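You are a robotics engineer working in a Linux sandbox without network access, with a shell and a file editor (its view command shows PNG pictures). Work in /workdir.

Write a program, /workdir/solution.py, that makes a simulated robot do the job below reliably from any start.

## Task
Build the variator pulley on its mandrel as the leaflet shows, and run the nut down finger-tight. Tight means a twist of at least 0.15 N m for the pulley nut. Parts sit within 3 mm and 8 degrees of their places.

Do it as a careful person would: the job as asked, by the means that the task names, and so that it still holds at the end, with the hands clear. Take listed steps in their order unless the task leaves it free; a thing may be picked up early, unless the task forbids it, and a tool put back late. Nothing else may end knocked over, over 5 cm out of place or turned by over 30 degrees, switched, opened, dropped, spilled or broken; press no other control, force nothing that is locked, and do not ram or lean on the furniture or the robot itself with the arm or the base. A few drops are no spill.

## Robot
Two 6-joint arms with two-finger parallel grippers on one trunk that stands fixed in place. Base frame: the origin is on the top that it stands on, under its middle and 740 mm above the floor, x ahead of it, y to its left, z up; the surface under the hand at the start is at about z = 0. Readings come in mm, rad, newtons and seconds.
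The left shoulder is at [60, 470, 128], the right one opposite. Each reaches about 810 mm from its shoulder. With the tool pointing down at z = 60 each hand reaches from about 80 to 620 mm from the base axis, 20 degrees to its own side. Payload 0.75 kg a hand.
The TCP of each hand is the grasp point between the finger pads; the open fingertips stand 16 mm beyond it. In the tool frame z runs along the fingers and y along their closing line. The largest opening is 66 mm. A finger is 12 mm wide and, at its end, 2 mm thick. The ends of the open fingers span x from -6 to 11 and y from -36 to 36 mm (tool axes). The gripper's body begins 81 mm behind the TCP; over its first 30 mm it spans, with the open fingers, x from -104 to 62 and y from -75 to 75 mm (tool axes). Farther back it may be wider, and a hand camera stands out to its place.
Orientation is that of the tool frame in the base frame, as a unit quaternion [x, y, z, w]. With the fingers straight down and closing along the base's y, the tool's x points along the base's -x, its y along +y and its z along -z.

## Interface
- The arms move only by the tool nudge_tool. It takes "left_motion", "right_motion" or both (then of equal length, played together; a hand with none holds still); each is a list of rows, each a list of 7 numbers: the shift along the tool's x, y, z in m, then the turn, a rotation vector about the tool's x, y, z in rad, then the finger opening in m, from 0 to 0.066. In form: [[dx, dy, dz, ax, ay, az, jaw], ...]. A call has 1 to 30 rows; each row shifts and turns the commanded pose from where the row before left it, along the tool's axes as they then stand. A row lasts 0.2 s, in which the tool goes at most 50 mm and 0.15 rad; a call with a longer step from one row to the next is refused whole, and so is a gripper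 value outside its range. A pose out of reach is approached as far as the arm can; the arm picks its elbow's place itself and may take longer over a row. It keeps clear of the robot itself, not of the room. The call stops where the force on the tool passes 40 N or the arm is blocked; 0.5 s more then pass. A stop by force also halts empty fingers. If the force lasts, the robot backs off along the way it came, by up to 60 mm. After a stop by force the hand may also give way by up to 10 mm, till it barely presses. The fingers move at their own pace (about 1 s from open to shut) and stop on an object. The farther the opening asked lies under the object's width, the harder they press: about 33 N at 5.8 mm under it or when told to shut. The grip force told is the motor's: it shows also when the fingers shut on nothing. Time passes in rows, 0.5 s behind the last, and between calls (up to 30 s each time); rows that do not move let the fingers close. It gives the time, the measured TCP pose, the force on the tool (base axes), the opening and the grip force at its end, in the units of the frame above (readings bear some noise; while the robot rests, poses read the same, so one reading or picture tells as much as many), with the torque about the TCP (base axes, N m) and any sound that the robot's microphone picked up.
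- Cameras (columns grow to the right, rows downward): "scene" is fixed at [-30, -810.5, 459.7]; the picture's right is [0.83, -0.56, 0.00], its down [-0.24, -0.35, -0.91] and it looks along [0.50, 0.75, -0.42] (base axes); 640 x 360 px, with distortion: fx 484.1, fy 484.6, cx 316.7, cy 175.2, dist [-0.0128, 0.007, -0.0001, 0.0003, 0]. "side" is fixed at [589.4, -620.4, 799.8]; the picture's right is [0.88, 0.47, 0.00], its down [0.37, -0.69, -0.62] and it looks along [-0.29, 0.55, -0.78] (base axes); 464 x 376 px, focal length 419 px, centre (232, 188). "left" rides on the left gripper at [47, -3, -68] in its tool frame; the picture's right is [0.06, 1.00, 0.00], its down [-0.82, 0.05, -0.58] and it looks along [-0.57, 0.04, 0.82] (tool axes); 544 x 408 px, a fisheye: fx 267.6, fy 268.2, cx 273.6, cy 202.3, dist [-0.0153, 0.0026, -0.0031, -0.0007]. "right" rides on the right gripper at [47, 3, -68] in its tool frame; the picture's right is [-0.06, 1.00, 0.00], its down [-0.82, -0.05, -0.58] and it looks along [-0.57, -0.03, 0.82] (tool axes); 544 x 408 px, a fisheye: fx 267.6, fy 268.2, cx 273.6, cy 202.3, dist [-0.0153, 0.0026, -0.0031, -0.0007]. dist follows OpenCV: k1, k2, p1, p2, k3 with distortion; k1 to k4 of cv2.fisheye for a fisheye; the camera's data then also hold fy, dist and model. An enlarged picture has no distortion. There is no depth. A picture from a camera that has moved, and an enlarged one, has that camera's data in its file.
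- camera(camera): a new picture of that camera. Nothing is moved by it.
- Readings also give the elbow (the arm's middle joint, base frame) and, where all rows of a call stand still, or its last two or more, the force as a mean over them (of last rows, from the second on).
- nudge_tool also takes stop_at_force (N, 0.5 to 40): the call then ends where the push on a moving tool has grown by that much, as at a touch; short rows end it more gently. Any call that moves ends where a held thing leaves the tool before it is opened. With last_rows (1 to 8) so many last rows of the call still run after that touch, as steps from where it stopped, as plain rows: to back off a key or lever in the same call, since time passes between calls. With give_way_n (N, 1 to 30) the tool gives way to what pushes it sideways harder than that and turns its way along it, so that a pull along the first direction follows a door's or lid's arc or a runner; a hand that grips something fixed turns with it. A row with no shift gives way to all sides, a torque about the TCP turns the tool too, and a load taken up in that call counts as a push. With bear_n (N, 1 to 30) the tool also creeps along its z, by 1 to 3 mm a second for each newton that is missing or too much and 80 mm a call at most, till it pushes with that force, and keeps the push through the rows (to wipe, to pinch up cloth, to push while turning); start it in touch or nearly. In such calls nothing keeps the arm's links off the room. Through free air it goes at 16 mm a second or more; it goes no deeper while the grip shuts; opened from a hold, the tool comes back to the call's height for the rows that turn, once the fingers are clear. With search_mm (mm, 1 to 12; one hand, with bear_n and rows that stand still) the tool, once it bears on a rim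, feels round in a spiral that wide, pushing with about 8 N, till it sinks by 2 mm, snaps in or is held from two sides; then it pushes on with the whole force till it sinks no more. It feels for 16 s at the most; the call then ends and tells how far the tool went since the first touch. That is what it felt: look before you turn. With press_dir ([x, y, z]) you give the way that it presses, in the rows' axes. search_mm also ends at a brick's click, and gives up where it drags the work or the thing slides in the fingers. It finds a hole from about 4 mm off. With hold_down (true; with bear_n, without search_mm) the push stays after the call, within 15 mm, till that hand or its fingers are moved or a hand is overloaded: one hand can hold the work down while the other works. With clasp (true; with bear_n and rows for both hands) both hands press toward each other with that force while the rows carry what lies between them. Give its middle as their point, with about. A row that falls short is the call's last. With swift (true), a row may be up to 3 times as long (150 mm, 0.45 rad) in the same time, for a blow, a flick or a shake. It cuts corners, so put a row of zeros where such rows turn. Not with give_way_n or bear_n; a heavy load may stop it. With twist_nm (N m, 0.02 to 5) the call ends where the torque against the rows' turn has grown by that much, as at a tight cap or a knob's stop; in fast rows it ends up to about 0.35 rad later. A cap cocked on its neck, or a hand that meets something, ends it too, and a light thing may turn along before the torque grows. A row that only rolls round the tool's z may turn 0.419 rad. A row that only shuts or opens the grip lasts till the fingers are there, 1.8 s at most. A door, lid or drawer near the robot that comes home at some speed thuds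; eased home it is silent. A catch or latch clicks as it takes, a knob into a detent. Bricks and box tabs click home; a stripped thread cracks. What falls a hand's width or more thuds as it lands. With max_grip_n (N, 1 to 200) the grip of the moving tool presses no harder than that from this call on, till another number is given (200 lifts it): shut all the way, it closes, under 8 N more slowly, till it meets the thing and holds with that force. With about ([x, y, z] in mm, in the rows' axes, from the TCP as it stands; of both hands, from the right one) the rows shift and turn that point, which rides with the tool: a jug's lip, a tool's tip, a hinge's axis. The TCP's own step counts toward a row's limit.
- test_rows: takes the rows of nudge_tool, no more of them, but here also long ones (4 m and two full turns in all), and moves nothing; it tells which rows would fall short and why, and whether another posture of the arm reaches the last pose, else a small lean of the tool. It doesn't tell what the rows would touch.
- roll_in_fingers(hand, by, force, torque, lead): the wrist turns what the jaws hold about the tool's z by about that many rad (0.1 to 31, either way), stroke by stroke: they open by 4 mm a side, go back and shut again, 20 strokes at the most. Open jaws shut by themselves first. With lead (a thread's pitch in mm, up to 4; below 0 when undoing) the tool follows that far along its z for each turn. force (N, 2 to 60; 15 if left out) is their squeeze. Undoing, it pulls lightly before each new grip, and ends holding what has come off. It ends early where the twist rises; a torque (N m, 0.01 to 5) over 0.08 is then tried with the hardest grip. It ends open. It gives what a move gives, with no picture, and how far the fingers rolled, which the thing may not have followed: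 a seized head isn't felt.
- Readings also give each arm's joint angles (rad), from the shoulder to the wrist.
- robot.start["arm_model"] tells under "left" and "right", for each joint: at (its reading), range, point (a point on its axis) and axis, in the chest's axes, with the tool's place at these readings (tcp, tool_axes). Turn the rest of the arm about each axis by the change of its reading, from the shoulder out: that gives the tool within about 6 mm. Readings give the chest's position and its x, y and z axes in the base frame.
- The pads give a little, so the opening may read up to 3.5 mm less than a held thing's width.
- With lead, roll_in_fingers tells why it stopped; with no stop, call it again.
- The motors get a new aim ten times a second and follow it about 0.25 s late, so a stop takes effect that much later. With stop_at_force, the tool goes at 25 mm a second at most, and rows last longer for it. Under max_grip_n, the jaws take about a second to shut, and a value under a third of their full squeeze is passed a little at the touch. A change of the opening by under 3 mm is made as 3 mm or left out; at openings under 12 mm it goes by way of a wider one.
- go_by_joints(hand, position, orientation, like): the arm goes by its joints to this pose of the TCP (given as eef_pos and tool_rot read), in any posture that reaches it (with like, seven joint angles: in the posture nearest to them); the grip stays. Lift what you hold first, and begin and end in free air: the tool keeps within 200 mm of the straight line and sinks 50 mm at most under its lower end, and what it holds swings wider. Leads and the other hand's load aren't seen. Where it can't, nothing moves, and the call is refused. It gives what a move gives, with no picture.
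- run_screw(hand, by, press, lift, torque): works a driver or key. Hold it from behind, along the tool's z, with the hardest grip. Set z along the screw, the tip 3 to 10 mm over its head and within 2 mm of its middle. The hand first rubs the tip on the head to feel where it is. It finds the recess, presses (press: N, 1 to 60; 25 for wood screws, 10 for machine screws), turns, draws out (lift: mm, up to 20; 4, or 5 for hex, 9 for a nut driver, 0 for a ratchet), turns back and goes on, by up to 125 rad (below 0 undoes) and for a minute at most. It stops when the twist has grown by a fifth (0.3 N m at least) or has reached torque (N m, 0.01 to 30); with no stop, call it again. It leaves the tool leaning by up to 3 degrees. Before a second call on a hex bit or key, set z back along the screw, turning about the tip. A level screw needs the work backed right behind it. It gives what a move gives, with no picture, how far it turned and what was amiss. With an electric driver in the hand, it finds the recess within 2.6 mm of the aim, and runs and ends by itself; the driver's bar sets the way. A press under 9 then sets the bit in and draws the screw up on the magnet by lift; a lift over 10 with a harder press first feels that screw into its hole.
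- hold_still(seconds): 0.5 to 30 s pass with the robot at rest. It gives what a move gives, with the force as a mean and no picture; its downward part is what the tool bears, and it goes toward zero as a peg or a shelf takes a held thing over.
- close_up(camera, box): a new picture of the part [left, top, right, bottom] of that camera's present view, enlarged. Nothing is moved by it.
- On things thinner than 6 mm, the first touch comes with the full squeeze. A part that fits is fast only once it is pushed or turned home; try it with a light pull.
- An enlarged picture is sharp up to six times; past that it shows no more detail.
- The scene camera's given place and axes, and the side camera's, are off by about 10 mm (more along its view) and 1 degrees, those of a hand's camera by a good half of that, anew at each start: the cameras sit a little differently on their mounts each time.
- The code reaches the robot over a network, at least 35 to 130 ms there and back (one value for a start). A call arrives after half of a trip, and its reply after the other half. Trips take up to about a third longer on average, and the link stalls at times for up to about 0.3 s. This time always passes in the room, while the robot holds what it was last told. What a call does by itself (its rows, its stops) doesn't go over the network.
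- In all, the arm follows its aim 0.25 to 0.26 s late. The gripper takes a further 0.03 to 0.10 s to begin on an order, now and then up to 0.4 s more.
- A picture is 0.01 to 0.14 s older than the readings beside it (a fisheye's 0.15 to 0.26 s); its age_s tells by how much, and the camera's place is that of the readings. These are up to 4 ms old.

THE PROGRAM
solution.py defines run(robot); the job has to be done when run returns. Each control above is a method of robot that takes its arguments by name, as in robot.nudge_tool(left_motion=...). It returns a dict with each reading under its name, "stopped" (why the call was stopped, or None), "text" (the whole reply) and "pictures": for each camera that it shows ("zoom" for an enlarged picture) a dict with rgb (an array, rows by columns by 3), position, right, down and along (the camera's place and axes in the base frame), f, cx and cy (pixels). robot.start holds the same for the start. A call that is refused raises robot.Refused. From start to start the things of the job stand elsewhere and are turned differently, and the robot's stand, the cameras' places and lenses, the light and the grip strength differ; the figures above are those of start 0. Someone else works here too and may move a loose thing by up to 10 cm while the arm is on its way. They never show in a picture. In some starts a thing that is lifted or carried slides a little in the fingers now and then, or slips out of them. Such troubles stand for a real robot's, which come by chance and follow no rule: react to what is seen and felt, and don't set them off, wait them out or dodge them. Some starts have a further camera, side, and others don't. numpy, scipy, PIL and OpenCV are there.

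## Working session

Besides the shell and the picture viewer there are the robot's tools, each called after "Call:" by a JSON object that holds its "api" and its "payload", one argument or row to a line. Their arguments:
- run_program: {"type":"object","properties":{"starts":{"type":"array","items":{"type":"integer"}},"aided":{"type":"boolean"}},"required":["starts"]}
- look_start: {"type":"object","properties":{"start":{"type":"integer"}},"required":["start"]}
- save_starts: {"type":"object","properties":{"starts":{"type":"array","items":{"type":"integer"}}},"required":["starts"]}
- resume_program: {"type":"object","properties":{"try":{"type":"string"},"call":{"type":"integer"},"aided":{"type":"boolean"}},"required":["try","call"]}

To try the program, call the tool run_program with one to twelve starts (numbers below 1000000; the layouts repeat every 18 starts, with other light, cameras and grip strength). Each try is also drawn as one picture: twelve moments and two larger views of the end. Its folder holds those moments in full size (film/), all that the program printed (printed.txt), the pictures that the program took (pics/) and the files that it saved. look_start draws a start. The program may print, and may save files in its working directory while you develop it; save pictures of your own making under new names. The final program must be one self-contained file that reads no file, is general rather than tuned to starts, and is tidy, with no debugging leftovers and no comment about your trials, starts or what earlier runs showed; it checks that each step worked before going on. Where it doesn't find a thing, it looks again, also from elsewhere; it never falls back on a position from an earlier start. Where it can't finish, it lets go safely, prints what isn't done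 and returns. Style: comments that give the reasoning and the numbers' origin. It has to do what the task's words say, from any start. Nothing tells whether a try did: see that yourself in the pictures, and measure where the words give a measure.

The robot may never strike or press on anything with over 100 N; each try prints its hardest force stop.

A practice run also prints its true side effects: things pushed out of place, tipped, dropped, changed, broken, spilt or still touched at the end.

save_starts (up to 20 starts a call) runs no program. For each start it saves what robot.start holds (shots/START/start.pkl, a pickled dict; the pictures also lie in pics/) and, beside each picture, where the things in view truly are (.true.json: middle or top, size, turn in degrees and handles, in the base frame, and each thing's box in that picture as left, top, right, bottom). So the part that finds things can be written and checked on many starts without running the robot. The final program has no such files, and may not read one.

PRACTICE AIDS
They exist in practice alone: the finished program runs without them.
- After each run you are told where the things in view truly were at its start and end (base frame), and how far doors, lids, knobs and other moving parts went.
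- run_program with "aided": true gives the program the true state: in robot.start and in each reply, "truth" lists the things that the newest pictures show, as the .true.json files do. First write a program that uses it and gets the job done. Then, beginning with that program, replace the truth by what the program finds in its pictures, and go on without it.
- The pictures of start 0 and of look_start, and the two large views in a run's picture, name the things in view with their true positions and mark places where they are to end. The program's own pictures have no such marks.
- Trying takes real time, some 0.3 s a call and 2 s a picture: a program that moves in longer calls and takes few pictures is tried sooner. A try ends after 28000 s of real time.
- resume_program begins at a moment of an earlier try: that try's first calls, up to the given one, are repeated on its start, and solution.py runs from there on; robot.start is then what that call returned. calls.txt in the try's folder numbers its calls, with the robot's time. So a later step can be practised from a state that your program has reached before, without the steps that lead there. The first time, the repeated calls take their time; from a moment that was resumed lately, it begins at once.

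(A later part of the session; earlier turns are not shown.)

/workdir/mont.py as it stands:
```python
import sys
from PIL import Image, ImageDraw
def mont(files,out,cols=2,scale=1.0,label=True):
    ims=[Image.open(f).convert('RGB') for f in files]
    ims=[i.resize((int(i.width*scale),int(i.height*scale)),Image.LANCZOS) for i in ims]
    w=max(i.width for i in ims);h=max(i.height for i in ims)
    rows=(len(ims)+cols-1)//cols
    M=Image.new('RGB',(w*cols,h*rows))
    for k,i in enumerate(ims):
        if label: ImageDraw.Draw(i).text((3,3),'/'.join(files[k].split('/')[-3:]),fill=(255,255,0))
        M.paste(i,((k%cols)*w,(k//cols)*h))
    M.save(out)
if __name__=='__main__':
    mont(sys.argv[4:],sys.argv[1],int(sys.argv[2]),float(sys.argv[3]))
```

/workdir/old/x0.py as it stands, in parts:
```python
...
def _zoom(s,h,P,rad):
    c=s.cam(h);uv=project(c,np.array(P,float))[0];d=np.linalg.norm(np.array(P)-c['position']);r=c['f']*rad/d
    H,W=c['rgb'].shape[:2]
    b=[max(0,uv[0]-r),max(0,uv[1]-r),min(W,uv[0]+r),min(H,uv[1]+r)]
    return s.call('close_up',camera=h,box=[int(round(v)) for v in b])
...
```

```bash
cd /workdir && cat src/n_job.py
```

```text
# --------------------------------------------------------------------------
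# The job.
# --------------------------------------------------------------------------

ATTEMPTS = 16       # at one seat; setting a part down on the way, and looking for it, count as one each
MISSES = 2          # with one grip, before the part is set down to be taken anew
STROKES = 36        # at the nut, which needs about a dozen


class GivenUp(Exception):
    """Nothing is left to try."""


class Job:
    def __init__(self, robot):
        self.hands = [Hand(robot, 'left'), Hand(robot, 'right')]
        self.room = Room([hand.chain for hand in self.hands])
        for hand, other in zip(self.hands, self.hands[::-1]):
            hand.room, hand.other = self.room, other
        self.lookout, self.stack = Lookout(self.hands, self.room), None
        self.lost = None            # the kind of a part that went missing, and where
        self.misses = 0             # how often the part in the hand has failed to go in
        self.turns_left = 3         # of the whole pulley, back to how the leaflet draws it
        self.scrapes_left = 3       # at parts that are out of reach

    def run(self):
        self.lookout.survey()
        self.stack = Stack(self.room)
        say('survey', self.hands[0].reply['t'], [(p.kind.name, p.middle) for p in self.room.parts], self.room.mandrel.pose[:3, 3], [h.chain.offsets / DEG for h in self.hands])  # DBG
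        pickle.dump(dict(ground=cv2.imencode('.png', np.uint16(self.room.ground * 10))[1], things=[(p.kind.name, p.pose) for p in self.room.things()], offsets=[h.chain.offsets for h in self.hands]), open('room.pkl', 'wb'))  # DBG
        runner, attempts = NutRunner(self.hands, self.stack), collections.Counter()
        while runner.stage:
            seat = next(iter(self.stack.empty_seats()), None)
            attempts[seat] += 1
            if attempts[seat] > (ATTEMPTS if seat else STROKES):
                raise GivenUp(f'the {seat.kind.name} could not be built in' if seat else 'the nut could not be tightened')
            try:
                if seat:
                    self.advance(seat)
                else:
                    runner.stage()
            except Setback as setback:
                print(f'{(seat.kind if seat else NUT).name}: {setback}')
                say('SETBACK', setback)  # DBG
                self.recover()
        print(f'The pulley is built, and the nut is down and tight with about {runner.twist:.2f} N m.')
        say('DONE', round(runner.twist, 2), round(runner.gap, 2))  # DBG

    def advance(self, seat):
        """Do the next thing that a seat needs."""
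        hand = next((hand for hand in self.hands if hand.load), None)
        if hand:
            self.deliver(hand, seat)
        elif self.lost or not self.room.loose(seat.kind):
            self.search(*self.lost or [seat.kind])
        elif seat.kind is WASHER and abs(self.stack.askew) > MOST_ASKEW and self.turns_left:
            self.turns_left -= 1
            self.turn_back()
        elif part := self.stranded():
            self.scrapes_left -= 1
            self.draw_in(part)
        else:
            self.deliver(self.take(self.choose(seat)), seat)

    def recover(self):
        """Take note of a part that has left the fingers, and lift the hands clear."""
        for hand in self.hands:
            if not hand.parked:
                hand.resynchronise()
                if hand.load and hand.set_fingers(0) < 1:
                    self.abandon(hand)
                with contextlib.suppress(Setback):
                    hand.move(raised(hand.tool, np.clip(170 - hand.tool[2, 3], 10, 50)))

    def withdraw(self):
        """Put down what is still held, and take the hands away from the work."""
        for hand in sorted(self.hands, key=lambda hand: not hand.load):
            for attempt in range(6):
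                try:
                    if hand.load and attempt < 3:
                        self.set_down(hand, self.plan(hand.load).any_stop(hand))
                    elif hand.load:
                        corners = apply(hand.hold, hand.load.kind.corners)
                        self.let_down(hand, raised(hand.tool, self.room.heights(hand.load).overlap(hand.tool[None], corners, TIGHT)[0]))
                    hand.park()
                    break
                except Setback:
                    self.recover()

    def lose(self, part, place):
        self.room.parts.remove(part)
        self.lost = part.kind, place

    def abandon(self, hand):
        """Open the hand, and count its part as missing."""
        self.lose(hand.load, hand.tool[:3, 3])
        hand.set_fingers(max(hand.load.kind.widths[hand.grip], hand.read('grip_width')) + 2 * SNUG)
        hand.load = None

    def search(self, kind, near=None):
        """Look for a missing part: first round the place where it was last, then everywhere."""
        self.lost = None
        say('search', kind.name, near)  # DBG
        if near is not None:
            if self.stack.distance(near) < 70:
                self.search_stack(kind)
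            self.lookout.search_round(kind, near)
        for y in (220, 140, 320):
            if kind in self.lookout.missing() and not self.room.loose(kind):
                self.lookout.sweep(self.lookout.chart_table(y))
                self.search_stack(kind)
        if kind in self.lookout.missing() and not self.room.loose(kind):
            raise GivenUp(f'no {kind.name} was found')

    def search_stack(self, kind):
        """A part that is lost over the pulley may have fallen into a seat, or lie on top."""
        stack, sides = self.stack, []
        for slant in (10, 35):
            if kind in self.lookout.missing():
                with contextlib.suppress(Setback):
                    view = stack.look(self.lookout.visit(stack.middle, 190, slant, sides))
                    sides.append(unit(stack.middle - view.eye))
                    if not stack.adopt(view, kind):
                        self.lookout.find_on(view, kind, stack.perches(kind))

    def plan(self, part):
        seat = self.stack.empty_seats(part.kind)[0]
        return Plan(self.hands, self.room, part, self.stack.frame @ seat.pose, seat.entry)

    def hemmed_in(self, seat):
        """A part beside the mandrel that is easier to move away now than to reach once this seat is filled."""
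        for part in self.room.parts if seat.kind is FACE else ():
            if part.kind is not FACE and not part.seat and self.stack.distance(part.middle) < CROWDED:
                self.room.parts.append(Part(seat.kind, self.stack.frame @ seat.pose))
                later = self.plan(part).first_grip(True).cost
                self.room.parts.pop()
                if self.plan(part).first_grip(True).cost < later - 2 * STOP_COST:
                    return [part]
        return []

    def choose(self, seat):
        """The part to fetch for a seat, and how: straight if one can be, else by way of the table."""
        parts = self.room.loose(seat.kind)
        in_the_way = [part for part in parts if self.stack.distance(part.middle) < 56]
        plans = [self.plan(part) for part in in_the_way or self.hemmed_in(seat) or parts]
        picks = [plan.first_grip(False) for plan in plans]
        if min(pick.cost for pick in picks) > STOP_COST:
            for plan in plans[1:]:
                plan.stops = plans[0].stops     # they differ only in the little room that each part takes
            picks += [plan.first_grip(True) for plan in plans]
        if min(pick.cost for pick in picks) > 3 * STOP_COST:
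            picks += [plan.first_grip(True, skew) for plan in plans for skew in SKEWS]
        pick = min(picks, key=lambda pick: pick.cost)
        say('choose', pick.plan.kind.name, round(pick.cost, 1), pick.hand.side, pick.grip, 'skew', rotvec(pick.skew.turn) / DEG, pick.plan.part.middle, max(h.reply['t'] for h in self.hands))  # DBG
        return pick

    def stranded(self):
        """A part that no grip reaches, if there is one and the plate lies on top to be borrowed."""
        if self.scrapes_left and self.room.built(PLATE) and not self.room.built(GUIDE):
            return next((part for part in self.room.parts if not part.seat and self.plan(part).is_stranded()), None)
        return None

    def draw_in(self, part):
        """Take the ramp plate off the mandrel again, and scrape a part in with its rim. The plate goes back next."""
        hand = min(self.hands, key=lambda hand: norm(hand.chain.shoulder - part.middle))
        plan, plate = self.plan(part), self.room.built(PLATE)[0]
        tool, _ = plan.scraping(hand, inv(PLATE.grips[SCRAPER_GRIPS[0]]))
        plate.seat = None
        self.take(self.plan(plate).grip_as(hand, SCRAPER_GRIPS))
        hand.travel(raised(tool, 2 * HOVER))
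        hand.inspect_load()
        tool, way = plan.scraping(hand, hand.hold)
        self.lose(part, part.middle + 0.7 * way[-1])
        hand.move(raised(tool, HOVER))
        hand.creep(tool, 1.5)
        # At the end the rim backs off by 10 mm, so that it doesn't topple the part as it rises.
        hand.slide(tool, [*way, *way[:-6:-1]])
        hand.rise(2 * HOVER)

    def take(self, pick):
        cost, plan, hand, placement, grip, skew = pick
        if cost == np.inf:
            self.lose(plan.part, plan.part.middle)      # it may not lie as it seemed to
            raise Setback('no grip on it is within reach')
        part, kind, width = plan.part, plan.kind, plan.kind.widths[grip]
        approach = kind.grips[grip] @ skew.turn
        tool = placement @ approach
        roomy = plan.heights.hand_overlap(tool[None], width + skew.wider + kind.spare, TIGHT, skew.leeway)[0] <= SLACK
        hand.opening = width + skew.wider + (kind.spare if roomy else SNUG)
        hand.failures.append(tool)      # until it has worked
        hand.travel(raised(tool, HOVER + kind.radius))
        view = hand.look(part.middle, kind.radius + 14)
        near = [thing for thing in self.room.things(part) if norm(thing.middle - part.middle) < thing.kind.radius + 70]
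        fit = best_fits(view, kind, [turned(Z * a * DEG, part.middle) @ placement for a in (0, -8, 8)],
                        [12, 12, 3, 3, 3, 8], 12, triangles_of(near), keep=2)[0]
        part.pose = kind.equivalent(fit.pose, placement)
        shift, turn = kind.mismatch(part.pose, placement)
        say('  hover', round(fit.match, 2), round(fit.support), difference(part.pose, placement) / [1, 1, 1, DEG, DEG, DEG])  # DBG
        keep('hover', view, [(kind.shape, fit.pose)])  # DBG
        say('  colour', round(view.coloured(kind, fit.pose, triangles_of(near)), 2))  # DBG
        if fit.match < 0.55 or shift > 8 or turn > 12 or not shows_colour(view, kind, fit.pose, triangles_of(near)):
            self.lose(part, apply(placement, kind.middle))
            raise Setback('it is not as it was')
        hand.close_on(part.pose @ approach, width, skew.wider)
        hand.load, hand.hold, hand.grip, self.misses = part, inv(hand.tool) @ part.pose, grip, 0
        hand.hold[1, 3] = inv(approach)[1, 3]       # the fingers centre it between them
        try:
            hand.move(raised(hand.tool, 30))
        except Setback:     # it has slipped out, or the fingers have caught what it lies on
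            self.abandon(hand)
            raise
        if not skew.wider or hand.read('grip_width') < width:
            hand.hold = skew.turn @ hand.hold       # and as a rule they turn it square, once it hangs free
        else:
            self.misses = MISSES
        hand.failures.pop()
        hand.inspect_load()
        return hand

    def deliver(self, hand, seat):
        """Take the held part to its seat, or to the table if it needs another grip or its turn hasn't come."""
        goal, final = self.plan(hand.load).destination(hand, self.misses >= MISSES or hand.load.kind is not seat.kind)
        say('deliver', hand.side, final, goal[:3, 3], 'lean %.0f' % (angle_between((goal @ inv(hand.hold))[:3, 2], -Z) / DEG))  # DBG
        hand.failures.append(goal @ inv(hand.hold))
        self.misses += 1
        if final:
            self.build_in(hand, seat, inv(self.stack.frame) @ goal)
        else:
            self.set_down(hand, goal)
        hand.failures.pop()

    def let_go(self, hand, placement, rise):
        part, hand.load = hand.load, None
        part.pose = placement
        hand.set_fingers(hand.read('grip_width') + SNUG + 2.5)      # the pads give 1.5 mm of that
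        hand.rise(rise)

    def set_down(self, hand, goal):
        hand.travel(raised(goal @ inv(hand.hold), HOVER))
        if hand.inspect_load():
            tool = goal @ inv(hand.hold)
            hand.creep(raised(tool, 3), 1.5)
            if hand.sink(tool, 4.5) > 4:
                raise Setback('something is in the way')
            self.let_go(hand, goal, HOVER)
        else:
            self.let_down(hand, goal @ inv(hand.hold))

    def let_down(self, hand, tool):
        """However a part lies in the fingers, it is safe to let go of once it touches."""
        hand.sink(tool, 15)
        self.abandon(hand)
        hand.rise(2 * HOVER)

    def look_past_load(self, hand, hover, height):
        """Find the stack from as near a pose as the held part allows."""
        tip = apply(self.stack.frame, hexagon(9, TIP_Z))
        back, aside = unit(np.cross(Z, hover[:3, 1])), unit(hover[:3, 1] * (1, 1, 0))
        shifts = [back * b + aside * a for b in (0, -12, 12, -24, 24) for a in (0, -40, 40, -70, 70, -100, 100)]
        tools = pose(np.array(shifts)) @ hover
        free = hand.chain.allows(np.array([hand.chain.reaching(tool) for tool in tools]), 2)
        heights = self.room.heights(hand.load)
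        free &= heights.hand_overlap(tools, hand.read('grip_width'), 2 * ROOMY) <= 0
        free &= heights.overlap(tools, apply(hand.hold, hand.load.kind.corners), 2 * ROOMY) <= 0
        cost = [norm(shift) - 150 * hand.would_see(hand.chain.forward(hand.chain.reaching(tool)), tip) + 300 * (not ok)
                for shift, tool, ok in zip(shifts, tools, free)]
        hand.travel(tools[np.argmin(cost)])
        self.stack.locate(self.stack.look(hand), height, apply(hand.tool @ hand.hold, hand.load.kind.shape.triangles))

    def build_in(self, hand, seat, placement):
        """Lower the held part into its seat, where it is to lie like that in the stack's frame."""
        part, stack = hand.load, self.stack
        foot = apply(placement, part.kind.corners)[:, 2].min()
        clear = TIP_Z + 16 - foot

        def seated():
            return stack.frame @ placement @ inv(hand.hold)

        self.look_past_load(hand, raised(seated(), clear), foot + seat.entry)
        hand.move(raised(seated(), clear))
        if not hand.inspect_load():
            raise Setback('it cannot be made out in the fingers')
        tool = seated()
        hand.creep(raised(tool, seat.entry + 2), 0.5)
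        left = hand.sink(tool, 3)
        for size in (2, 3, 4):      # a part that stands on an edge is rubbed about till it finds its opening
            if left > 2.2:
                # A guide is only moved toward its rib, which stops it over the notch; sideways it would drag the plate round.
                outward = (stack.frame @ placement)[:3, 0]
                hand.rub(tool, [size * math.sin(a) * -outward if part.kind is GUIDE else polar(size, a)
                                for a in np.arange(1, 9) * 45 * DEG] + [np.zeros(3)])
                left = hand.sink(tool, 3)
        if left > 2.2:
            hand.move(raised(tool, clear))
            raise Setback(f'it stuck {left:.0f} mm above its seat')
        self.let_go(hand, stack.frame @ placement, max(TIP_Z + 30 - hand.tool[2, 3], 30))
        stack.put(part, seat, placement)
        self.verify(hand, part)

    def turn_back(self):
        """The pulley spins freely, and each part that goes in nudges it round. Turn it back by the plate's hub."""
        stack, plate = self.stack, self.room.built(PLATE)[0]
        _, _, hand, placement, grip, _ = Plan(self.hands, self.room, plate, plate.pose, 0).first_grip(False)
        on_hub = inv(stack.frame) @ placement @ PLATE.grips[grip]
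        hand.opening = PLATE.widths[grip] + PLATE.spare
        hand.travel(raised(stack.frame @ on_hub, 2 * HOVER))
        stack.locate(stack.look(hand), WASHER_Z)
        say('turn back', round(stack.askew / DEG, 1))  # DBG
        with hand.gripping(stack.frame @ on_hub, PLATE.widths[grip]):
            hand.move(turned(-Z * stack.askew, stack.middle) @ hand.tool)
        hand.rise(2 * HOVER)
        stack.locate(stack.look(hand), WASHER_Z)
        say('turned back', round(stack.askew / DEG, 1))  # DBG

    def verify(self, hand, part):
        """See that a part is in its seat: from where the hand is, and if that isn't clear, from two other sides."""
        sides = []
        for attempt in range(3):
            with contextlib.suppress(Setback):
                if attempt:
                    hand = self.lookout.visit(part.middle, 170, 25, sides)
                sides.append(unit(part.middle - hand.camera[:3, 3]))
                if self.stack.confirms(self.stack.look(hand), part):
                    return
        self.lose(part, part.middle)
        raise Setback('it is not in its seat')


def run(robot):
    job = Job(robot)
    try:
        job.run()
    except (GivenUp, Setback, robot.Refused) as reason:
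        left = collections.Counter(seat.kind.name for seat in (job.stack.empty_seats() if job.stack else SEATS))
        print(f'Not done: {reason}. Still to do:', *(f'{n} x {name},' for name, n in left.items()), 'tightening the nut.')
        say('NOT DONE', reason)  # DBG
    job.withdraw()
    pickle.dump(ARMLOG, open('arm.pkl', 'wb'))  # DBG
```

```bash
cd /workdir && sed -n 442,530p runs/051_start134/out.txt | cut -c1-150; cat src/k_stack.py
```

```text
choose slide guide 1.0 right 90 skew [0. 0. 0.] [ 298.104 -201.453   12.082] 665.1
  hover 0.72 65 [-1.208 -1.156 -0.885 -2.372  1.449 -0.066]
    [k068]
  colour 1.0
   creep 37.7 1.35
   creep 17.6 0.39
   creep 8.0 1.29
   creep 3.4 1.36
   creep -0.0 0.66
   sink 0.0 [-0.073 -0.708 -0.317] [0.7, 1.4, 4.4]
  grip 9.9 33.1 [-0.061 -0.764 -0.974]
   firm 0.65 45  moved 0.65 45
  hold 0.65 45 [-0.009  0.013  0.394 -0.838 -0.003  0.663] 9.9
    [k069]
deliver right True [321.211 -89.755  70.223] lean 1
  stack 0.75 134 [-0.831  0.234 -0.502] [ 0.187  0.275 -0.608]
    [k070]
   firm 0.69 52  moved 0.69 52
  hold 0.69 52 [-0.497 -0.1    0.344  0.174 -1.507  0.266] 9.9
    [k071]
   creep 33.7 0.54
   creep 14.7 0.57
   creep 6.8 0.09
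   creep 3.6 0.37
   sink 13.1 [-0.34  -0.238 12.817] [-0.2, 0.5, 3.1]
   sink 8.1 [ 0.531  0.461 11.291] [2.0, 3.1, 8.3]
   wiggle [1.184 1.962 3.211] [7.8, 10.1, 2.4]
   sink 6.5 [ 1.343  2.032 10.996] [3.5, 3.5, 14.1]
   wiggle [0.923 2.501 3.396] [6.4, 10.5, 3.3]
   sink 6.4 [ 0.712  2.115 11.591] [7.1, 10.5, 3.2]
   sink 1.4 [ 1.26   2.384 10.471] [1.3, 3.4, 17.4]
   wiggle [0.436 2.049 4.657] [7.7, 11.1, 2.7]
   sink 7.1 [ 0.384  1.935 12.187] [5.9, 10.0, 2.9]
   sink 2.1 [ 1.42   2.637 10.61 ] [0.0, 2.1, 16.5]
SETBACK it stuck 11 mm above its seat
deliver right False [200. -50.   0.] lean 2
   firm 0.68 54  moved 0.67 51
  hold 0.68 54 [ 0.058  0.021 -0.518  0.489 -0.406 -0.751] 9.9
    [k072]
   creep 24.5 1.59
   creep 12.1 0.43
   creep 3.7 0.49
   sink 1.7 [0.746 1.068 3.241] [-0.6, 1.8, 3.4]
   sink -3.3 [ 1.282  1.588 -0.952] [0.6, 1.2, 10.3]
   sink -4.8 [ 1.324  1.854 -0.988] [1.6, 3.5, 13.4]
choose slide guide 0.3 right 18 skew [0. 0. 0.] [200. -50.  10.] 726.3
  hover 0.71 77 [ 1.358  2.036 -0.85  -0.285 -0.313  0.039]
    [k073]
  colour 0.94
   creep 35.2 2.02
   creep 16.8 0.51
   creep 7.6 0.43
   creep 2.3 0.84
   sink 1.3 [-0.522  0.49   2.258] [-0.7, -0.5, 3.5]
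   sink -0.2 [0.025 0.661 0.655] [-0.2, 0.3, 4.0]
  grip 15.0 33.4 [0.26  0.616 0.424]
   firm 0.65 56  moved 0.66 59
  hold 0.65 56 [ 0.18  -0.141  0.722  0.045 -0.441 -0.029] 15.0
    [k074]
deliver right True [320.621 -89.833  69.721] lean 1
  stack 0.7 160 [ 0.008 -0.239 -0.345] [-0.406  0.599  0.951]
    [k075]
   firm 0.69 67  moved 0.69 66
  hold 0.69 67 [-0.004  0.014 -0.095 -0.206  0.019  0.328] 15.0
    [k076]
   creep 33.6 0.37
   creep 15.6 0.06
   creep 7.0 0.46
   creep 3.3 0.63
   creep 0.3 0.36
   sink 9.8 [ 0.825  0.616 11.807] [3.4, 4.3, 7.1]
   sink 4.8 [ 1.131  0.914 11.27 ] [3.8, 4.8, 14.4]
   wiggle [0.541 0.669 3.8  ] [6.4, 8.8, 3.3]
   sink 7.1 [ 0.429  0.413 11.668] [-1.7, -2.7, 6.2]
   sink 2.1 [ 0.865  0.649 10.896] [0.6, 3.6, 17.6]
   wiggle [0.677 1.377 3.91 ] [6.9, 12.1, 2.8]
   sink 6.8 [ 0.428  1.095 11.421] [0.8, 0.4, 5.9]
   sink 1.8 [ 0.707  1.146 11.115] [0.8, 1.1, 13.9]
   wiggle [-0.217  1.221  4.511] [8.1, 11.3, 3.3]
   sink 7.6 [ 0.216  1.298 11.516] [-1.2, 0.1, 4.0]
   sink 2.6 [ 0.708  1.46  11.016] [1.4, 2.9, 13.4]
SETBACK it stuck 11 mm above its seat
deliver right False [200. -50.   0.] lean 1
   firm 0.66 60  moved 0.66 60
  hold 0.66 60 [ 0.066  0.028 -0.055 -0.094  0.159 -0.106] 15.0
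    [k077]
   creep 23.1 1.55
   creep 9.8 0.87
   creep 5.1 0.38


# --------------------------------------------------------------------------
# The pulley on its mandrel.
# --------------------------------------------------------------------------

class Seat:
    """A place in the stack's frame, and how far above it a part that comes down first meets something."""

    def __init__(self, kind, placement, entry):
        self.kind, self.pose, self.entry = kind, placement, entry


PLATE_Z = SEAT_Z + BUSH_HEIGHT
WASHER_Z = PLATE_Z + PLATE_HEIGHT
TIGHT_Z = WASHER_Z + WASHER_HEIGHT      # the nut's foot when it is run down
THREAD_Z = 98.2                         # and when it rests on the start of the thread
MOST_OFFSET = 2 * DEG                   # between notch and rib: 1.3 mm, which a guide's tapered ends can make up
DRAWN_YAW = -88.5 * DEG                 # of a rib in the leaflet, less the 1.5 degrees that the nut drags it round
MOST_ASKEW = 2.5 * DEG                  # 1.6 mm at the guides, about half of what is allowed
SEATS = ([Seat(BUSH, pose(Z * SEAT_Z), TIP_Z - SEAT_Z), Seat(FACE, pose(Z * SEAT_Z), BUSH_HEIGHT)]
         # A roller lies across its channel, at the inner end of the slope.
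         + [Seat(ROLLER, turned(Z * a * DEG) @ pose((26.8, 0, SEAT_Z + 23.4), spin(X, 90 * DEG)), 9) for a in range(30, 360, 60)]
         + [Seat(PLATE, pose(Z * PLATE_Z), TIP_Z - PLATE_Z)]
         + [Seat(GUIDE, turned(Z * a * DEG) @ pose((37.1, 0, SEAT_Z + 25.5)), 12.5) for a in range(0, 360, 120)]
         + [Seat(WASHER, pose(Z * WASHER_Z), TIP_Z - WASHER_Z), Seat(NUT, pose(Z * THREAD_Z), TIP_Z - THREAD_Z)])


class Stack:
    """Its frame stands at the mandrel's foot, with x toward a rib of the sliding face."""

    def __init__(self, room):
        self.room = room
        self.frame = room.mandrel.pose @ turned(Z * DRAWN_YAW)

    @property
    def askew(self):
        """How far the pulley is turned from the way the leaflet draws it."""
        return wrap(heading((inv(self.room.mandrel.pose) @ self.frame)[:, 0]) - DRAWN_YAW, 120 * DEG)

    @property
    def middle(self):
        return apply(self.frame, Z * 70)

    def distance(self, point):
        return norm((point - self.middle)[:2])

    def empty_seats(self, kind=None):
        return [seat for seat in SEATS if kind in (None, seat.kind) and all(part.seat is not seat for part in self.room.parts)]

    def model(self, without=None):
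        """Rollers, guides and the nut have play, so they only hide things; their edges would mislead."""
        shape = Shape().add(POST, np.eye(4))
        for part in self.room.built():
            if part is not without:
                shape.add(part.kind.shape, part.in_frame, edges=part.kind not in (ROLLER, GUIDE, NUT))
        return Kind('stack', 1, shape, [Z], 3)

    def put(self, part, seat, in_frame):
        part.seat, part.in_frame, part.pose = seat, in_frame, self.frame @ in_frame

    def look(self, hand):
        return hand.look(self.middle, 62)

    def locate(self, view, height, hiding=NOTHING):
        """Set the frame by a picture, so that it is right at that height for the hand that took it."""
        turns = (0, -5, 5, -10, 10, -20, 20) if self.room.built(FACE) else (0,)
        point, model = apply(self.frame, Z * height), self.model()
        fit = best_fits(view, model, [self.frame @ turned(Z * a * DEG) for a in turns],
                        [10, 10, 5, 0.4, 0.4, 6], 12, hiding, keep=len(turns), frame=pose(point))[0]
        say('  stack', round(fit.match, 2), round(fit.support), apply(fit.pose, Z * height) - point, difference(fit.pose, self.frame)[3:] / DEG)  # DBG
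        keep('stack', view, [(model.shape, fit.pose)])  # DBG
        if fit.match < 0.5:
            raise Setback('the mandrel does not look as it should')
        self.frame = upright(apply(fit.pose, Z * height) - Z * height, heading(fit.pose[:, 0]))
        self.room.mandrel.pose[:3, 3] = self.frame[:3, 3]
        for part in self.room.built():
            part.pose = self.frame @ part.in_frame

    def inspect(self, view, part, spread, steps=(np.eye(4),)):
        """Fit a part against the rest, from where it should be or from such steps off it. The pose is told in the frame."""
        dump('inspect', view, self, part)  # DBG
        self.locate(view, part.middle[2])
        hiding = apply(self.frame, self.model(without=part).shape.triangles)
        scale = view.scale(part.middle)
        fit = max((fit_edges([Sight(view, part.kind.shape, hiding)], part.pose @ step, spread, pose(part.middle),
                             reaches=(2.5 * scale, 1.7 * scale, scale, 3, 2)) for step in steps), key=lambda fit: fit.match)
        keep('seated', view, [(part.kind.shape, fit.pose), (self.model(without=part).shape, self.frame)])  # DBG
        # An empty channel or notch has much the same edges as a full one, but not its colour.
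        coloured = view.coloured(part.kind, fit.pose, hiding)
        say('   colour', round(coloured, 2))  # DBG
        fit = fit._replace(match=fit.match * (coloured > LEAST_COLOUR))
        return fit._replace(pose=inv(self.frame) @ part.kind.equivalent(fit.pose, part.pose))

    def confirms(self, view, part):
        """Whether a picture shows a part in its seat.

        One picture tells little about depth. The post or a rib holds a part sideways, so
        what is off is taken to be its height; only a roller could be off sideways instead.
        """
        kind, seat = part.kind, part.seat.pose
        fit = self.inspect(view, part, [1.5, 1.5, 0.2, 1.5, 1.5, 2] if kind is ROLLER else [0.4, 0.4, 3, 3, 3, 4])
        there = kind.equivalent(fit.pose, seat)
        shift, tilt = kind.mismatch(there, seat)[0], angle_between(there[:3, 2], seat[:3, 2])
        say('  SEATED', kind.name, round(fit.match, 2), round(fit.support), round(shift, 1), round(tilt / DEG, 1), difference(there, seat) / [1, 1, 1, DEG, DEG, DEG])  # DBG
        good = fit.match > 0.63 and fit.support > 45 and shift < 3.2 and tilt < 7 * DEG
        if good and kind in (PLATE, NUT):
            self.put(part, part.seat, upright(seat[:3, 3], heading(there[:, 0])))
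        if good and kind is PLATE:
            self.check_ribs(view, part)
        return good

    def check_ribs(self, view, plate):
        """The plate counts as loose, to be put on anew, unless its notches stand over the ribs."""
        face, hiding = self.room.built(FACE)[0], np.concatenate([plate.triangles, apply(self.frame, POST.triangles)])
        fit = max((fit_edges([Sight(view, FACE.shape, hiding)], face.pose @ turned(Z * a * DEG), [0.3, 0.3, 0.3, 0.1, 0.1, 2],
                             pose(face.middle), reaches=(6, 4, 3, 2)) for a in range(-8, 9, 2)), key=lambda fit: fit.support)
        self.frame = self.frame @ turned(Z * heading((inv(face.pose) @ fit.pose)[:, 0]))
        plate.in_frame = inv(self.frame) @ plate.pose
        say('  RIBS', round(fit.match, 2), round(heading(plate.in_frame[:, 0]) / DEG, 1))  # DBG
        if abs(heading(plate.in_frame[:, 0])) > MOST_OFFSET:
            plate.seat = None

    def adopt(self, view, kind):
        """Take in a missing part if a picture shows it in an empty seat."""
        for seat in self.empty_seats(kind):
            part = Part(kind, self.frame @ seat.pose)
            self.put(part, seat, seat.pose)
            self.room.parts.append(part)
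            with contextlib.suppress(Setback):
                if self.confirms(view, part):
                    return True
            self.room.parts.remove(part)
        return False

    def perches(self, kind):
        """Where a part may have come to rest on the pulley: caught on the post, or lying on top."""
        ring = apply(self.frame, [polar(33, a * DEG) for a in range(30, 360, 60)])
        seat = self.empty_seats(kind)[0]
        foot = seat.pose[2, 3]
        on_post = [] if kind in (ROLLER, GUIDE) else apply(self.frame, Z * np.arange(foot, foot + seat.entry + 4, 8)[:, None])
        return [*on_post, *(ring + Z * self.room.heights().under(ring)[:, None])]
```

```bash
cd /workdir && cat src/g_hand.py
```

```text
# --------------------------------------------------------------------------
# A hand: an arm with its fingers and its camera.
# --------------------------------------------------------------------------

DOWN = np.diag([-1.0, 1, -1])      # fingers straight down, the camera on the robot's side
SIGHT = unit((-0.22, 0, 1))        # in the tool: the middle of what the camera sees past the fingers
TOUCH = 8       # N; on the way down, the joints' friction reads as up to 5.5
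LOOK_TURNS = np.array([spin(Z, way) @ spin(Y, lean * DEG) @ spin(Z, roll - way) @ DOWN
                       for lean, ways in ((0, 1), (15, 8), (30, 12), (45, 12))
                       for way in np.arange(ways) * 2 * math.pi / ways for roll in np.arange(12) * 30 * DEG])


def fit_held(view, kind, tips, expected):
    """One picture can take a near edge for a far one, so a part counts as moved only if that fits clearly better."""
    firm = fit_edges([Sight(view, kind.shape)], expected, [0.6, 0.6, 0.6, 1.5, 1.5, 1.5], tips, reaches=(12, 8, 5, 3, 2))
    rolls = (0, -8, 8, -16, 16, -24, 24) if kind in (FACE, PLATE) else (0,)
    guesses = [turned(tips[:3, 1] * a * DEG, tips[:3, 3]) @ expected @ turned(Z * roll * DEG)
               for a in (0, -8, 8, -16, 16, -26, 26) for roll in rolls]
    moved = best_fits(view, kind, guesses, [6, 1.5, 6, 3, 6, 5], 7, frame=tips)[0]
    say('   firm %.2f %.0f  moved %.2f %.0f' % (*firm[1:], *moved[1:]))  # DBG
    return moved if moved.support > 1.1 * firm.support + 4 else firm


class Hand(Arm):
    def __init__(self, robot, side):
        start = robot.start
        tool = pose(start[f'{side}_eef_pos'], Rotation.from_quat(start[f'{side}_tool_rot']).as_matrix())
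        self.mount = inv(tool) @ stated_pose(start['pictures'][side])
        self.lens = Lens(start['pictures'][side])
        self.table = np.zeros(3)        # its tints in this camera; the charts tell them
        self.load = self.hold = self.grip = None       # the part in the fingers, its pose in the tool, the grip's number
        self.failures = []      # tool poses at which something went wrong
        self.room = self.other = None
        self.parked = False
        super().__init__(robot, side)

    @property
    def camera(self):
        return self.tool @ self.mount

    def look(self, point=None, radius=None):
        """A picture of all that the camera sees, or an enlarged one of a ball round a point."""
        if point is None:
            picture = self.robot.camera(camera=self.side)['pictures'][self.side]
        else:
            ball = apply(inv(self.camera), point) + radius * np.vstack([np.eye(3), -np.eye(3)])
            pixels = self.lens.pixels(ball)
            low, high = pixels.min(axis=0), pixels.max(axis=0)
            # Boxes under a sixth of the picture show no more, and wide ones come out too stretched.
            half = np.clip(np.max(high - low) / 2, 46, 150)
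            middle = np.clip((low + high) / 2, half, self.lens.size - half)
            box = np.int32(np.round(np.r_[middle - half, middle + half])).tolist()
            picture = self.robot.close_up(camera=self.side, box=box)['pictures']['zoom']
        view = View(picture, self.camera, self.table)
        view.blockers = apply(self.tool, fingers_shape(self.read('grip_width')).triangles)
        return view

    def set_fingers(self, opening):
        self.opening = opening
        self.send([self.aim] * 3)
        return self.read('grip_width')

    def find_fingers(self):
        """Learn how the camera sits on its mount from how the fingers look in it."""
        sights = []
        for opening in (20, 44):
            shape = fingers_shape(self.set_fingers(opening))
            view = self.look(apply(self.tool, (0, 0, 5)), 40)
            view.camera, view.blockers = self.mount, NOTHING
            sights.append(Sight(view, shape))
        self.opening = FULL_OPENING
        depth = unit(TIP[:3, 3] - view.eye)
        slid = sorted((view.slide(shape, pose(depth * d), 14) for d in range(-12, 13, 2)), key=lambda s: -s[0])
        fit = max((fit_edges(sights, start, [8, 8, 8, 1, 1, 1], expected=np.eye(4), reaches=(12, 8, 5, 3, 2))
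                   for _, start in slid[:4]), key=lambda fit: fit.match)
        if fit.match > 0.5:
            self.mount = inv(fit.pose) @ self.mount
        return fit.match

    def upward(self, q, height):
        """The path straight up from some angles till the TCP is that high, or as far as the joints allow."""
        tool = self.chain.forward(q)
        rise = max(height - tool[2, 3], 0)
        path = (self.chain.reaching(raised(tool, h)) for h in np.linspace(0, rise, math.ceil(rise / 20) + 1)[1:])
        return [q, *itertools.takewhile(self.chain.allows, path)]

    def across(self, start, end):
        """The path by joints between two sets of angles, in steps that fit a row."""
        shift = norm(self.chain.forward(end)[:3, 3] - self.chain.forward(start)[:3, 3])
        return list(np.linspace(start, end, math.ceil(max(shift / 30, np.abs(end - start).max() / 0.11, 1)) + 1))

    def passes(self, path, heights, margin):
        """Whether hand and load keep that far aside of everything, or well above it."""
        tools = raised(np.array([self.chain.forward(q) for q in path]), margin - PASSING)
        if self.load and heights.overlap(tools, apply(self.hold, self.load.kind.corners), margin).max() > 0:
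            return False
        return heights.hand_overlap(tools, max(self.opening, self.read('grip_width')), margin).max() <= 0

    def way(self, start, goal, heights):
        """Three legs from some angles to others: up, across as low as is clear, and down. None if there are none."""
        # A hand may have come to rest just inside a wall's margin, so at last its own place goes unchecked.
        for margin, height, first in [*itertools.product((PASSING, ROOMY), range(0, 340, 15), [0]),
                                      *itertools.product([ROOMY], (200, 260, 320), [1])]:
            up, down = self.upward(start, height), self.upward(goal, height)[::-1]
            middle = self.across(up[-1], down[0])
            if self.chain.allows(np.array(middle[1:]), 0.3).all() and self.passes(middle[first:], heights, margin):
                return [up[1:], middle[1:], down[1:]]
        return None

    @property
    def parking(self):
        """In front of the arm's own shoulder, out of the other hand's way."""
        return pose(self.chain.shoulder * (1, 1, 0) + (240, 0, 270), DOWN)

    def park(self):
        self.route(self.parking)
        self.parked = True

    def travel(self, tool):
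        if not self.other.parked:
            self.other.park()
        self.parked = False
        self.route(tool)

    def route(self, tool):
        goal, heights = self.chain.reaching(tool), self.room.heights(self.load)
        legs = self.way(self.q, goal, heights)
        if not legs:
            by = self.chain.reaching(self.parking)
            there, onward = self.way(self.q, by, heights), self.way(by, goal, heights)
            if not (there and onward):
                raise Setback('there is no clear way')
            legs = there + onward
        legs = [leg for leg in legs if leg]
        for leg in legs:
            self.drive(leg, rest=2 * (leg is legs[-1]), learn=leg is legs[-1])
            if norm(self.tool[:3, 3] - self.chain.forward(leg[-1])[:3, 3]) > 15:
                raise Setback(f'the {self.side} hand fell short')

    def drive(self, path, **options):
        if not self.follow(path, **options):
            raise Setback(f"the {self.side} hand was stopped: {self.reply['stopped'] or 'out of reach'}")

    def move(self, tool):
        """Go straight to a pose close by."""
        start, step = self.tool, difference(tool, self.tool)
        count = math.ceil(max(norm(step[:3]) / 12, norm(step[3:]) / 0.06, 1))
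        self.drive([self.chain.reaching(displaced(start, step * (i + 1) / count)) for i in range(count)], rest=1)

    def height_over(self, tool):
        return self.tool[2, 3] - tool[2, 3]

    def creep(self, tool, tolerance):
        """Come down to just above a pose in ever shorter steps, each of which mends the last one's error."""
        for attempt in range(3):
            if attempt:
                self.move(raised(tool, 10))
            for _ in range(8):
                height, aside = self.height_over(tool), norm((self.tool - tool)[:2, 3])
                say('   creep %.1f %.2f' % (height, aside))  # DBG
                if height < 1.2 or (height < 4 and aside < tolerance):
                    break
                self.move(raised(tool, max(0.5 * height - 1, 0)))
                if self.read('contact_force')[2] > TOUCH + 2:
                    raise Setback('something is in the way')
            if aside < 1.6 * tolerance:
                return

    def sink(self, tool, beyond):
        """Go down to a pose, and a little beyond, without feedback, so that what is met can guide the hand.

        The arm gives by 1 mm for 1.5 N. A step that falls short under a greater force than its
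        friction has met something. Tells how high over the pose it ends.
        """
        aim = height = self.height_over(tool)
        last = None
        while height > 1 - beyond and height - aim < 12:
            step = np.clip(aim + beyond, 1.5, 5)
            aim -= step
            q = self.chain.reaching(raised(tool, aim))
            self.drive([q], learn=False, start=last)
            last, before, height = q, height, self.height_over(tool)
            say('   sink %.1f' % aim, (self.tool - tool)[:3, 3], self.read('contact_force'))  # DBG
            if before - height < 0.6 * step and self.read('contact_force')[2] > TOUCH - 2 * (aim < 0.1 - beyond):
                break
        return height

    def slide(self, tool, shifts):
        """Go through some shifts from a pose, without feedback."""
        self.drive([self.chain.reaching(pose(shift) @ tool) for shift in shifts], learn=False)
        say('   wiggle', (self.tool - tool)[:3, 3], self.read('contact_force'))  # DBG

    def rub(self, tool, shifts):
        """Move sideways, by these shifts from a pose, under a light push on what the hand has met."""
        self.slide(raised(tool, self.height_over(tool) - 3), shifts)

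    def close_on(self, tool, width, wider=0):
        """Come down round something that wide, and shut the fingers on it."""
        opening = self.opening
        self.creep(raised(tool, 4), 0.9)
        if self.sink(tool, 0) > 2.6:        # half of what the fingers get hold of on a hub
            raise Setback('the fingers met something')
        self.set_fingers(0)
        say('  grip', self.read('grip_width'), self.read('finger_force'), (self.tool - tool)[:3, 3])  # DBG
        if not -5 < self.read('grip_width') - width < 1.5 + wider:      # the pads give by up to 3.5 mm
            self.set_fingers(opening)
            raise Setback('the fingers missed it')

    @contextlib.contextmanager
    def gripping(self, tool, width):
        """Hold something that stays on the mandrel, and let go of it whatever happens."""
        opening = self.opening
        self.close_on(tool, width)
        try:
            yield
        finally:
            stopped = self.reply['stopped']
            self.set_fingers(opening)
            if stopped:
                self.resynchronise()

    def rise(self, height):
        """Lift the open hand. Where a finger still touched a part, the robot takes that for a loss and stops once."""
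        above = raised(self.tool, height)
        try:
            self.move(above)
        except Setback:
            self.resynchronise()
            self.move(above)

    def inspect_load(self):
        """See how the part lies in the fingers: as it was taken, or slid along them, tipped or rolled between them."""
        kind, tips, expected = self.load.kind, self.tool @ pose(TIP[:3, 3]), self.tool @ self.hold
        view = self.look(apply(expected, kind.middle), kind.radius + 8)
        dump_hold(view, self, kind, tips, expected)  # DBG
        fit = fit_held(view, kind, tips, expected)
        hold = inv(self.tool) @ kind.equivalent(fit.pose, expected)
        say('  hold', round(fit.match, 2), round(fit.support), difference(hold, self.hold) / [1, 1, 1, DEG, DEG, DEG], self.read('grip_width'))  # DBG
        keep('hold', view, [(kind.shape, fit.pose)])  # DBG
        if fit.match > 0.5:
            self.hold = hold
        return fit.match > 0.5

    def would_see(self, tool, points):
        """The share of some points that the camera would see from a pose, past the fingers and their load."""
        camera = tool @ self.mount
        hiding = np.concatenate([fingers_shape(self.read('grip_width')).triangles, apply(self.hold, self.load.kind.shape.triangles)])
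        rays = points - camera[:3, 3]
        free = first_hit(camera[:3, 3], unit(rays), apply(tool, hiding)) > np.linalg.norm(rays, axis=1)
        return np.mean(free & self.lens.shows(self.lens.pixels(apply(inv(camera), points)), 12))

    def viewpoints(self, point, distance, without=None):
        """Poses from which the camera sees a point from so far, and how awkward each is."""
        sights = LOOK_TURNS @ SIGHT
        tools = pose(point - distance * sights - LOOK_TURNS @ self.mount[:3, 3], LOOK_TURNS)
        heights = self.room.heights(without)
        line = self.mount[:3, 3] + np.arange(0, distance - 45, 6)[:, None] * SIGHT
        free = np.maximum(heights.hand_overlap(tools, FULL_OPENING, 2 * PASSING), heights.overlap(tools, line, ROOMY)) <= 0
        return tools, np.where(free, self.chain.strain(tools), np.inf), sights
```

```bash
cd /workdir && d=runs/051_start134; grep -n "examine" $d/out.txt | grep -i guide | cut -c1-200; sed -n 949,965p $d/out.txt | cut -c1-150; python mont.py v/m.jpg 4 0.42 $d/k068* $d/k069* $d/k070* $d/k073* $d/k074* $d/k078* $d/k079* $d/k084* ; ls $d | grep k1[0-3] | tr '\n' ' '
```

```text
23:examine [ 296. -230.    8.] 18 [('slide guide', 0.75, 114), ('slide guide', 0.54, 47), ('slide guide', 0.53, 41)]
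24:examine [ 296. -230.    8.] 18 [('slide guide', 0.53, 43), ('slide guide', 0.51, 36), ('slide guide', 0.47, 25)]
25:examine [ 296. -230.    8.] 18 [('slide guide', 0.52, 35), ('slide guide', 0.45, 18), ('slide guide', 0.48, 17)]
26:examine [ 296. -230.    8.] 18 [('nut', 0.53, 29), ('slide guide', 0.45, 11), ('slide guide', 0.36, -4)]
27:examine [186. 182.   0.] 24 [('steel bush', 0.82, 180), ('slide guide', 0.34, -18), ('slide guide', 0.33, -18)]
28:examine [ 166. -242.    0.] 16 [('slide guide', 0.38, -5), ('slide guide', 0.37, -7), ('slide guide', 0.38, -7)]
29:examine [ 174. -102.    0.] 28 [('nut', 0.76, 146), ('nut', 0.76, 146), ('slide guide', 0.45, 15)]
30:examine [360.  56.   0.] 18 [('slide guide', 0.8, 117), ('slide guide', 0.64, 80), ('slide guide', 0.64, 80)]
31:examine [208. -34.   0.] 26 [('slide guide', 0.8, 131), ('slide guide', 0.72, 95), ('slide guide', 0.72, 95)]
950:examine [280.  88.   0.] 20 [('slide guide', 0.81, 122), ('slide guide', 0.81, 122), ('slide guide', 0.62, 72)]
search slide guide [277.737  82.984  28.692]
examine [280.  88.   0.] 20 [('slide guide', 0.81, 122), ('slide guide', 0.81, 122), ('slide guide', 0.62, 72)]
choose slide guide 5.2 left 52 skew [0. 0. 0.] [279.541  85.406   9.683] 1361.9
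  hover 0.82 123 [-1.285  0.431  0.183  0.061  1.214  0.572]
    [k124]
  colour 0.83
   creep 34.5 1.88
   creep 16.2 0.93
   creep 8.3 2.03
   creep 2.9 0.41
   sink 1.9 [0.021 0.956 1.659] [1.4, -0.7, 3.8]
   sink 0.0 [ 0.125  1.009 -0.313] [0.8, -1.3, 2.9]
  grip 15.4 32.8 [ 0.166  1.111 -0.771]
   firm 0.77 103  moved 0.77 103
  hold 0.77 103 [-0.62  -0.018  0.414  0.466 -0.099  0.14 ] 15.4
    [k125]
deliver left True [259.497 -95.614  68.552] lean 20
k100_stack.jpg k101_hold.jpg k102_stack.jpg k103_seated.jpg k104_hover.jpg k105_hold.jpg k106_stack.jpg k107_hold.jpg k108_hold.jpg k109_hover.jpg k110_hold.jpg k111_stack.jpg k112_hold.jpg k113_hold.jpg k114_hover.jpg k115_hold.jpg k116_stack.jpg k117_hold.jpg k118_hold.jpg k119_hover.jpg k120_hold.jpg k121_stack.jpg k122_hold.jpg k123_hold.jpg k124_hover.jpg k125_hold.jpg k126_stack.jpg k127_hold.jpg k128_stack.jpg k129_seated.jpg k130_hover.jpg k131_hold.jpg k132_stack.jpg k133_hold.jpg k134_stack.jpg k135_seated.jpg k136_hover.jpg k137_hold.jpg k138_stack.jpg k139_hold.jpg 
```

View /workdir/v/m.jpg

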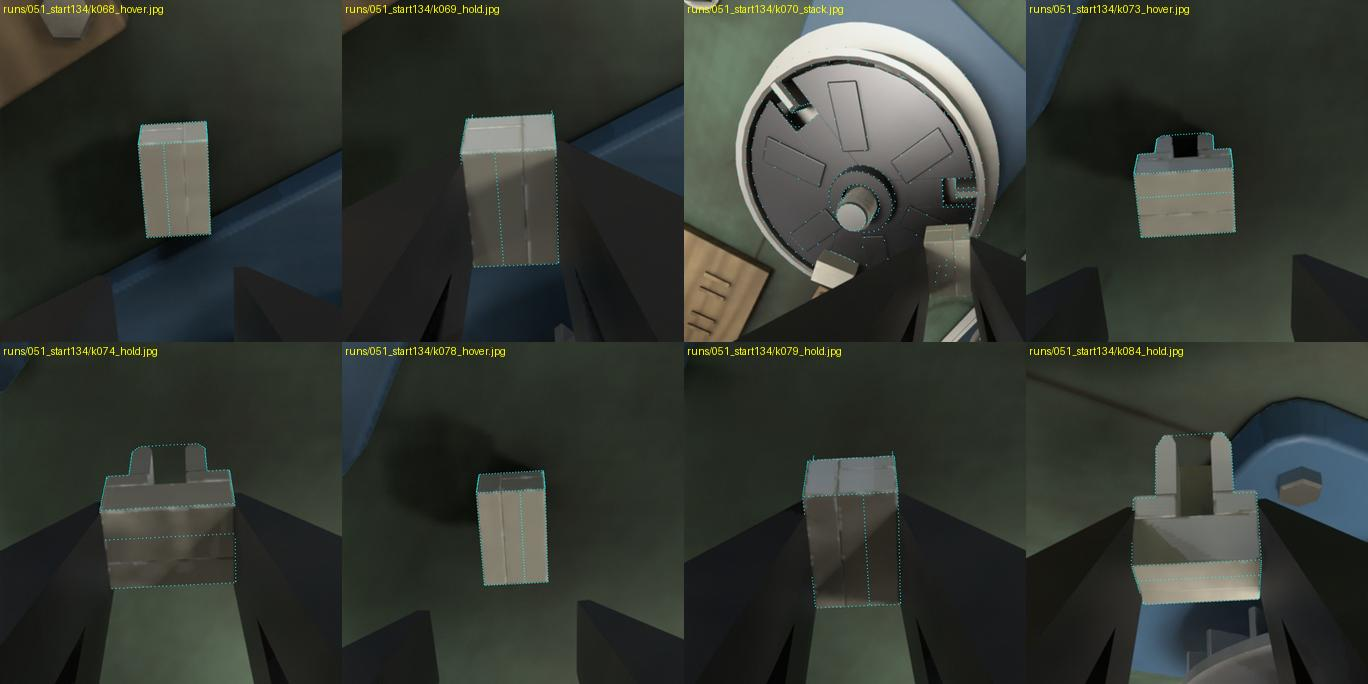

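```bash
cd /workdir && d=runs/051_start128; e=runs/051_start129; grep -n -B14 -A3 "SETBACK" $e/out.txt | grep -v "creep\|sink\|wiggle" | cut -c1-170; grep -n "examine" $e/out.txt | grep guide | cut -c1-160; python - <<'E'
import cv2,numpy as np,glob
for f in ['runs/051_start128/pics/114_zoom.png','runs/051_start128/pics/100_zoom.png']:
    im=cv2.imread(f); g=im.min(axis=2); m=cv2.erode(np.uint8(g>235),np.ones((9,9)))>0
    print(f,m.sum(),im[m].mean(0),im[m].std(0),np.percentile(im[m],[1,10,50],axis=0))
for s in range(126,138):
    best=None
    for f in sorted(glob.glob(f'runs/051_start{s}/pics/*_zoom.png'))[:60]:
        im=cv2.GaussianBlur(cv2.imread(f),(0,0),2).reshape(-1,3); p=np.percentile(im,99.5,axis=0)
        best=p if best is None else np.maximum(best,p)
    print(s,best)
E
```

```text
364-  stack 0.65 105 [-0.649  0.895  0.092] [0.044 0.194 0.034]
365-    [k056]
366-    [k057]
367-   colour 1.0
368-  SEATED ramp plate 0.71 211 0.2 0.1 [ 0.166  0.08  -0.079  0.027 -0.089 -1.201]
369-  RIBS 0.71 -1.3
370-choose slide guide 1.0 right 53 skew [0. 0. 0.] [ 492.013 -241.59    10.34 ] 600.6
371-  hover 0.16 -68 [-2.35   8.821 12.336  0.1   -2.83  11.563]
372-    [k058]
373-  colour 0.01
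374:SETBACK it is not as it was
375-search slide guide [ 492.013 -241.59    10.34 ]
376-examine [ 462. -144.    0.] 20 [('slide guide', 0.78, 128), ('slide guide', 0.78, 128), ('slide guide', 0.67, 79)]
377-choose slide guide 2.0 right 91 skew [0. 0. 0.] [ 460.567 -147.05    10.716] 623.0
--
505:SETBACK it stuck 10 mm above its seat
506-deliver right False [ 250. -120.    0.] lean 11
507-   firm 0.72 78  moved 0.72 78
508-  hold 0.72 78 [-0.076  0.027 -0.075  0.079 -0.133 -0.182] 15.1
--
742-  grip 18.4 31.8 [-0.125 -0.768 -1.99 ]
743-  turn 120 120  [-0.577 -0.775 -0.244] 18.0 [-15.4, -21.2, -0.1] [0.26, -0.09, 0.04]
744-  stack 0.68 74 [-0.031 -0.266  0.025] [-1.23   0.705 -0.025]
745-    [k117]
746-    [k118]
747-   colour 0.99
748-  NUT 0.81 163 0.23 [ 0.315 -0.525 -0.019] [ 0.843 -1.102  0.063]
754-  grip 23.0 32.1 [-0.105 -0.486 -4.379]
755:SETBACK the fingers missed it
756-  stack 0.73 84 [-0.206 -0.299 -0.135] [-0.536  0.237 -0.09 ]
757-    [k119]
758-    [k120]
23:examine [ 118. -200.    0.] 18 [('slide guide', 0.82, 124), ('slide guide', 0.82, 124), ('slide guide', 0.73, 85)]
24:examine [248. 344.   0.] 28 [('steel bush', 0.83, 183), ('slide guide', 0.55, 48), ('slide guide', 0.53, 44)]
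25:examine [ 396.  -132.    11.5] 18 [('slide guide', 0.62, 73), ('slide guide', 0.6, 66), ('slide guide', 0.65, 63)]
26:examine [ 396.  -132.    11.5] 18 [('slide guide', 0.5, 25), ('slide guide', 0.45, 14), ('slide guide', 0.44, 11)]
27:examine [ 396.  -132.    11.5] 18 [('slide guide', 0.56, 55), ('slide guide', 0.56, 52), ('slide guide', 0.57, 38)]
28:examine [456. 116.   0.] 28 [('nut', 0.75, 152), ('nut', 0.75, 152), ('slide guide', 0.49, 30)]
29:examine [ 494. -242.    0.] 26 [('slide guide', 0.77, 124), ('slide guide', 0.77, 124), ('slide guide', 0.67, 78)]
30:examine [472. -88.   0.] 24 [('slide guide', 0.81, 135), ('slide guide', 0.81, 135), ('slide guide', 0.72, 93)]
376:examine [ 462. -144.    0.] 20 [('slide guide', 0.78, 128), ('slide guide', 0.78, 128), ('slide guide', 0.67, 79)]
runs/051_start128/pics/114_zoom.png 22326 [254.40325181 254.40795485 254.40696945] [0.92654436 0.92344102 0.91857604] [[251. 251. 251.]
 [253. 253. 253.]
 [255. 255. 255.]]
runs/051_start128/pics/100_zoom.png 5489 [254.39278557 254.38823101 254.38167244] [0.9313427  0.93432351 0.93351557] [[251. 251. 251.]
 [253. 253. 253.]
 [255. 255. 255.]]
126 [255. 255. 255.]
127 [255. 255. 255.]
128 [255. 255. 255.]
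129 [254. 254. 254.]
130 [243. 240. 241.]
131 [255. 255. 255.]
132 [255. 255. 255.]
133 [255. 255. 255.]
134 [245. 252. 254.]
135 [248. 254. 255.]
136 [254. 254. 255.]
137 [255. 255. 255.]
```

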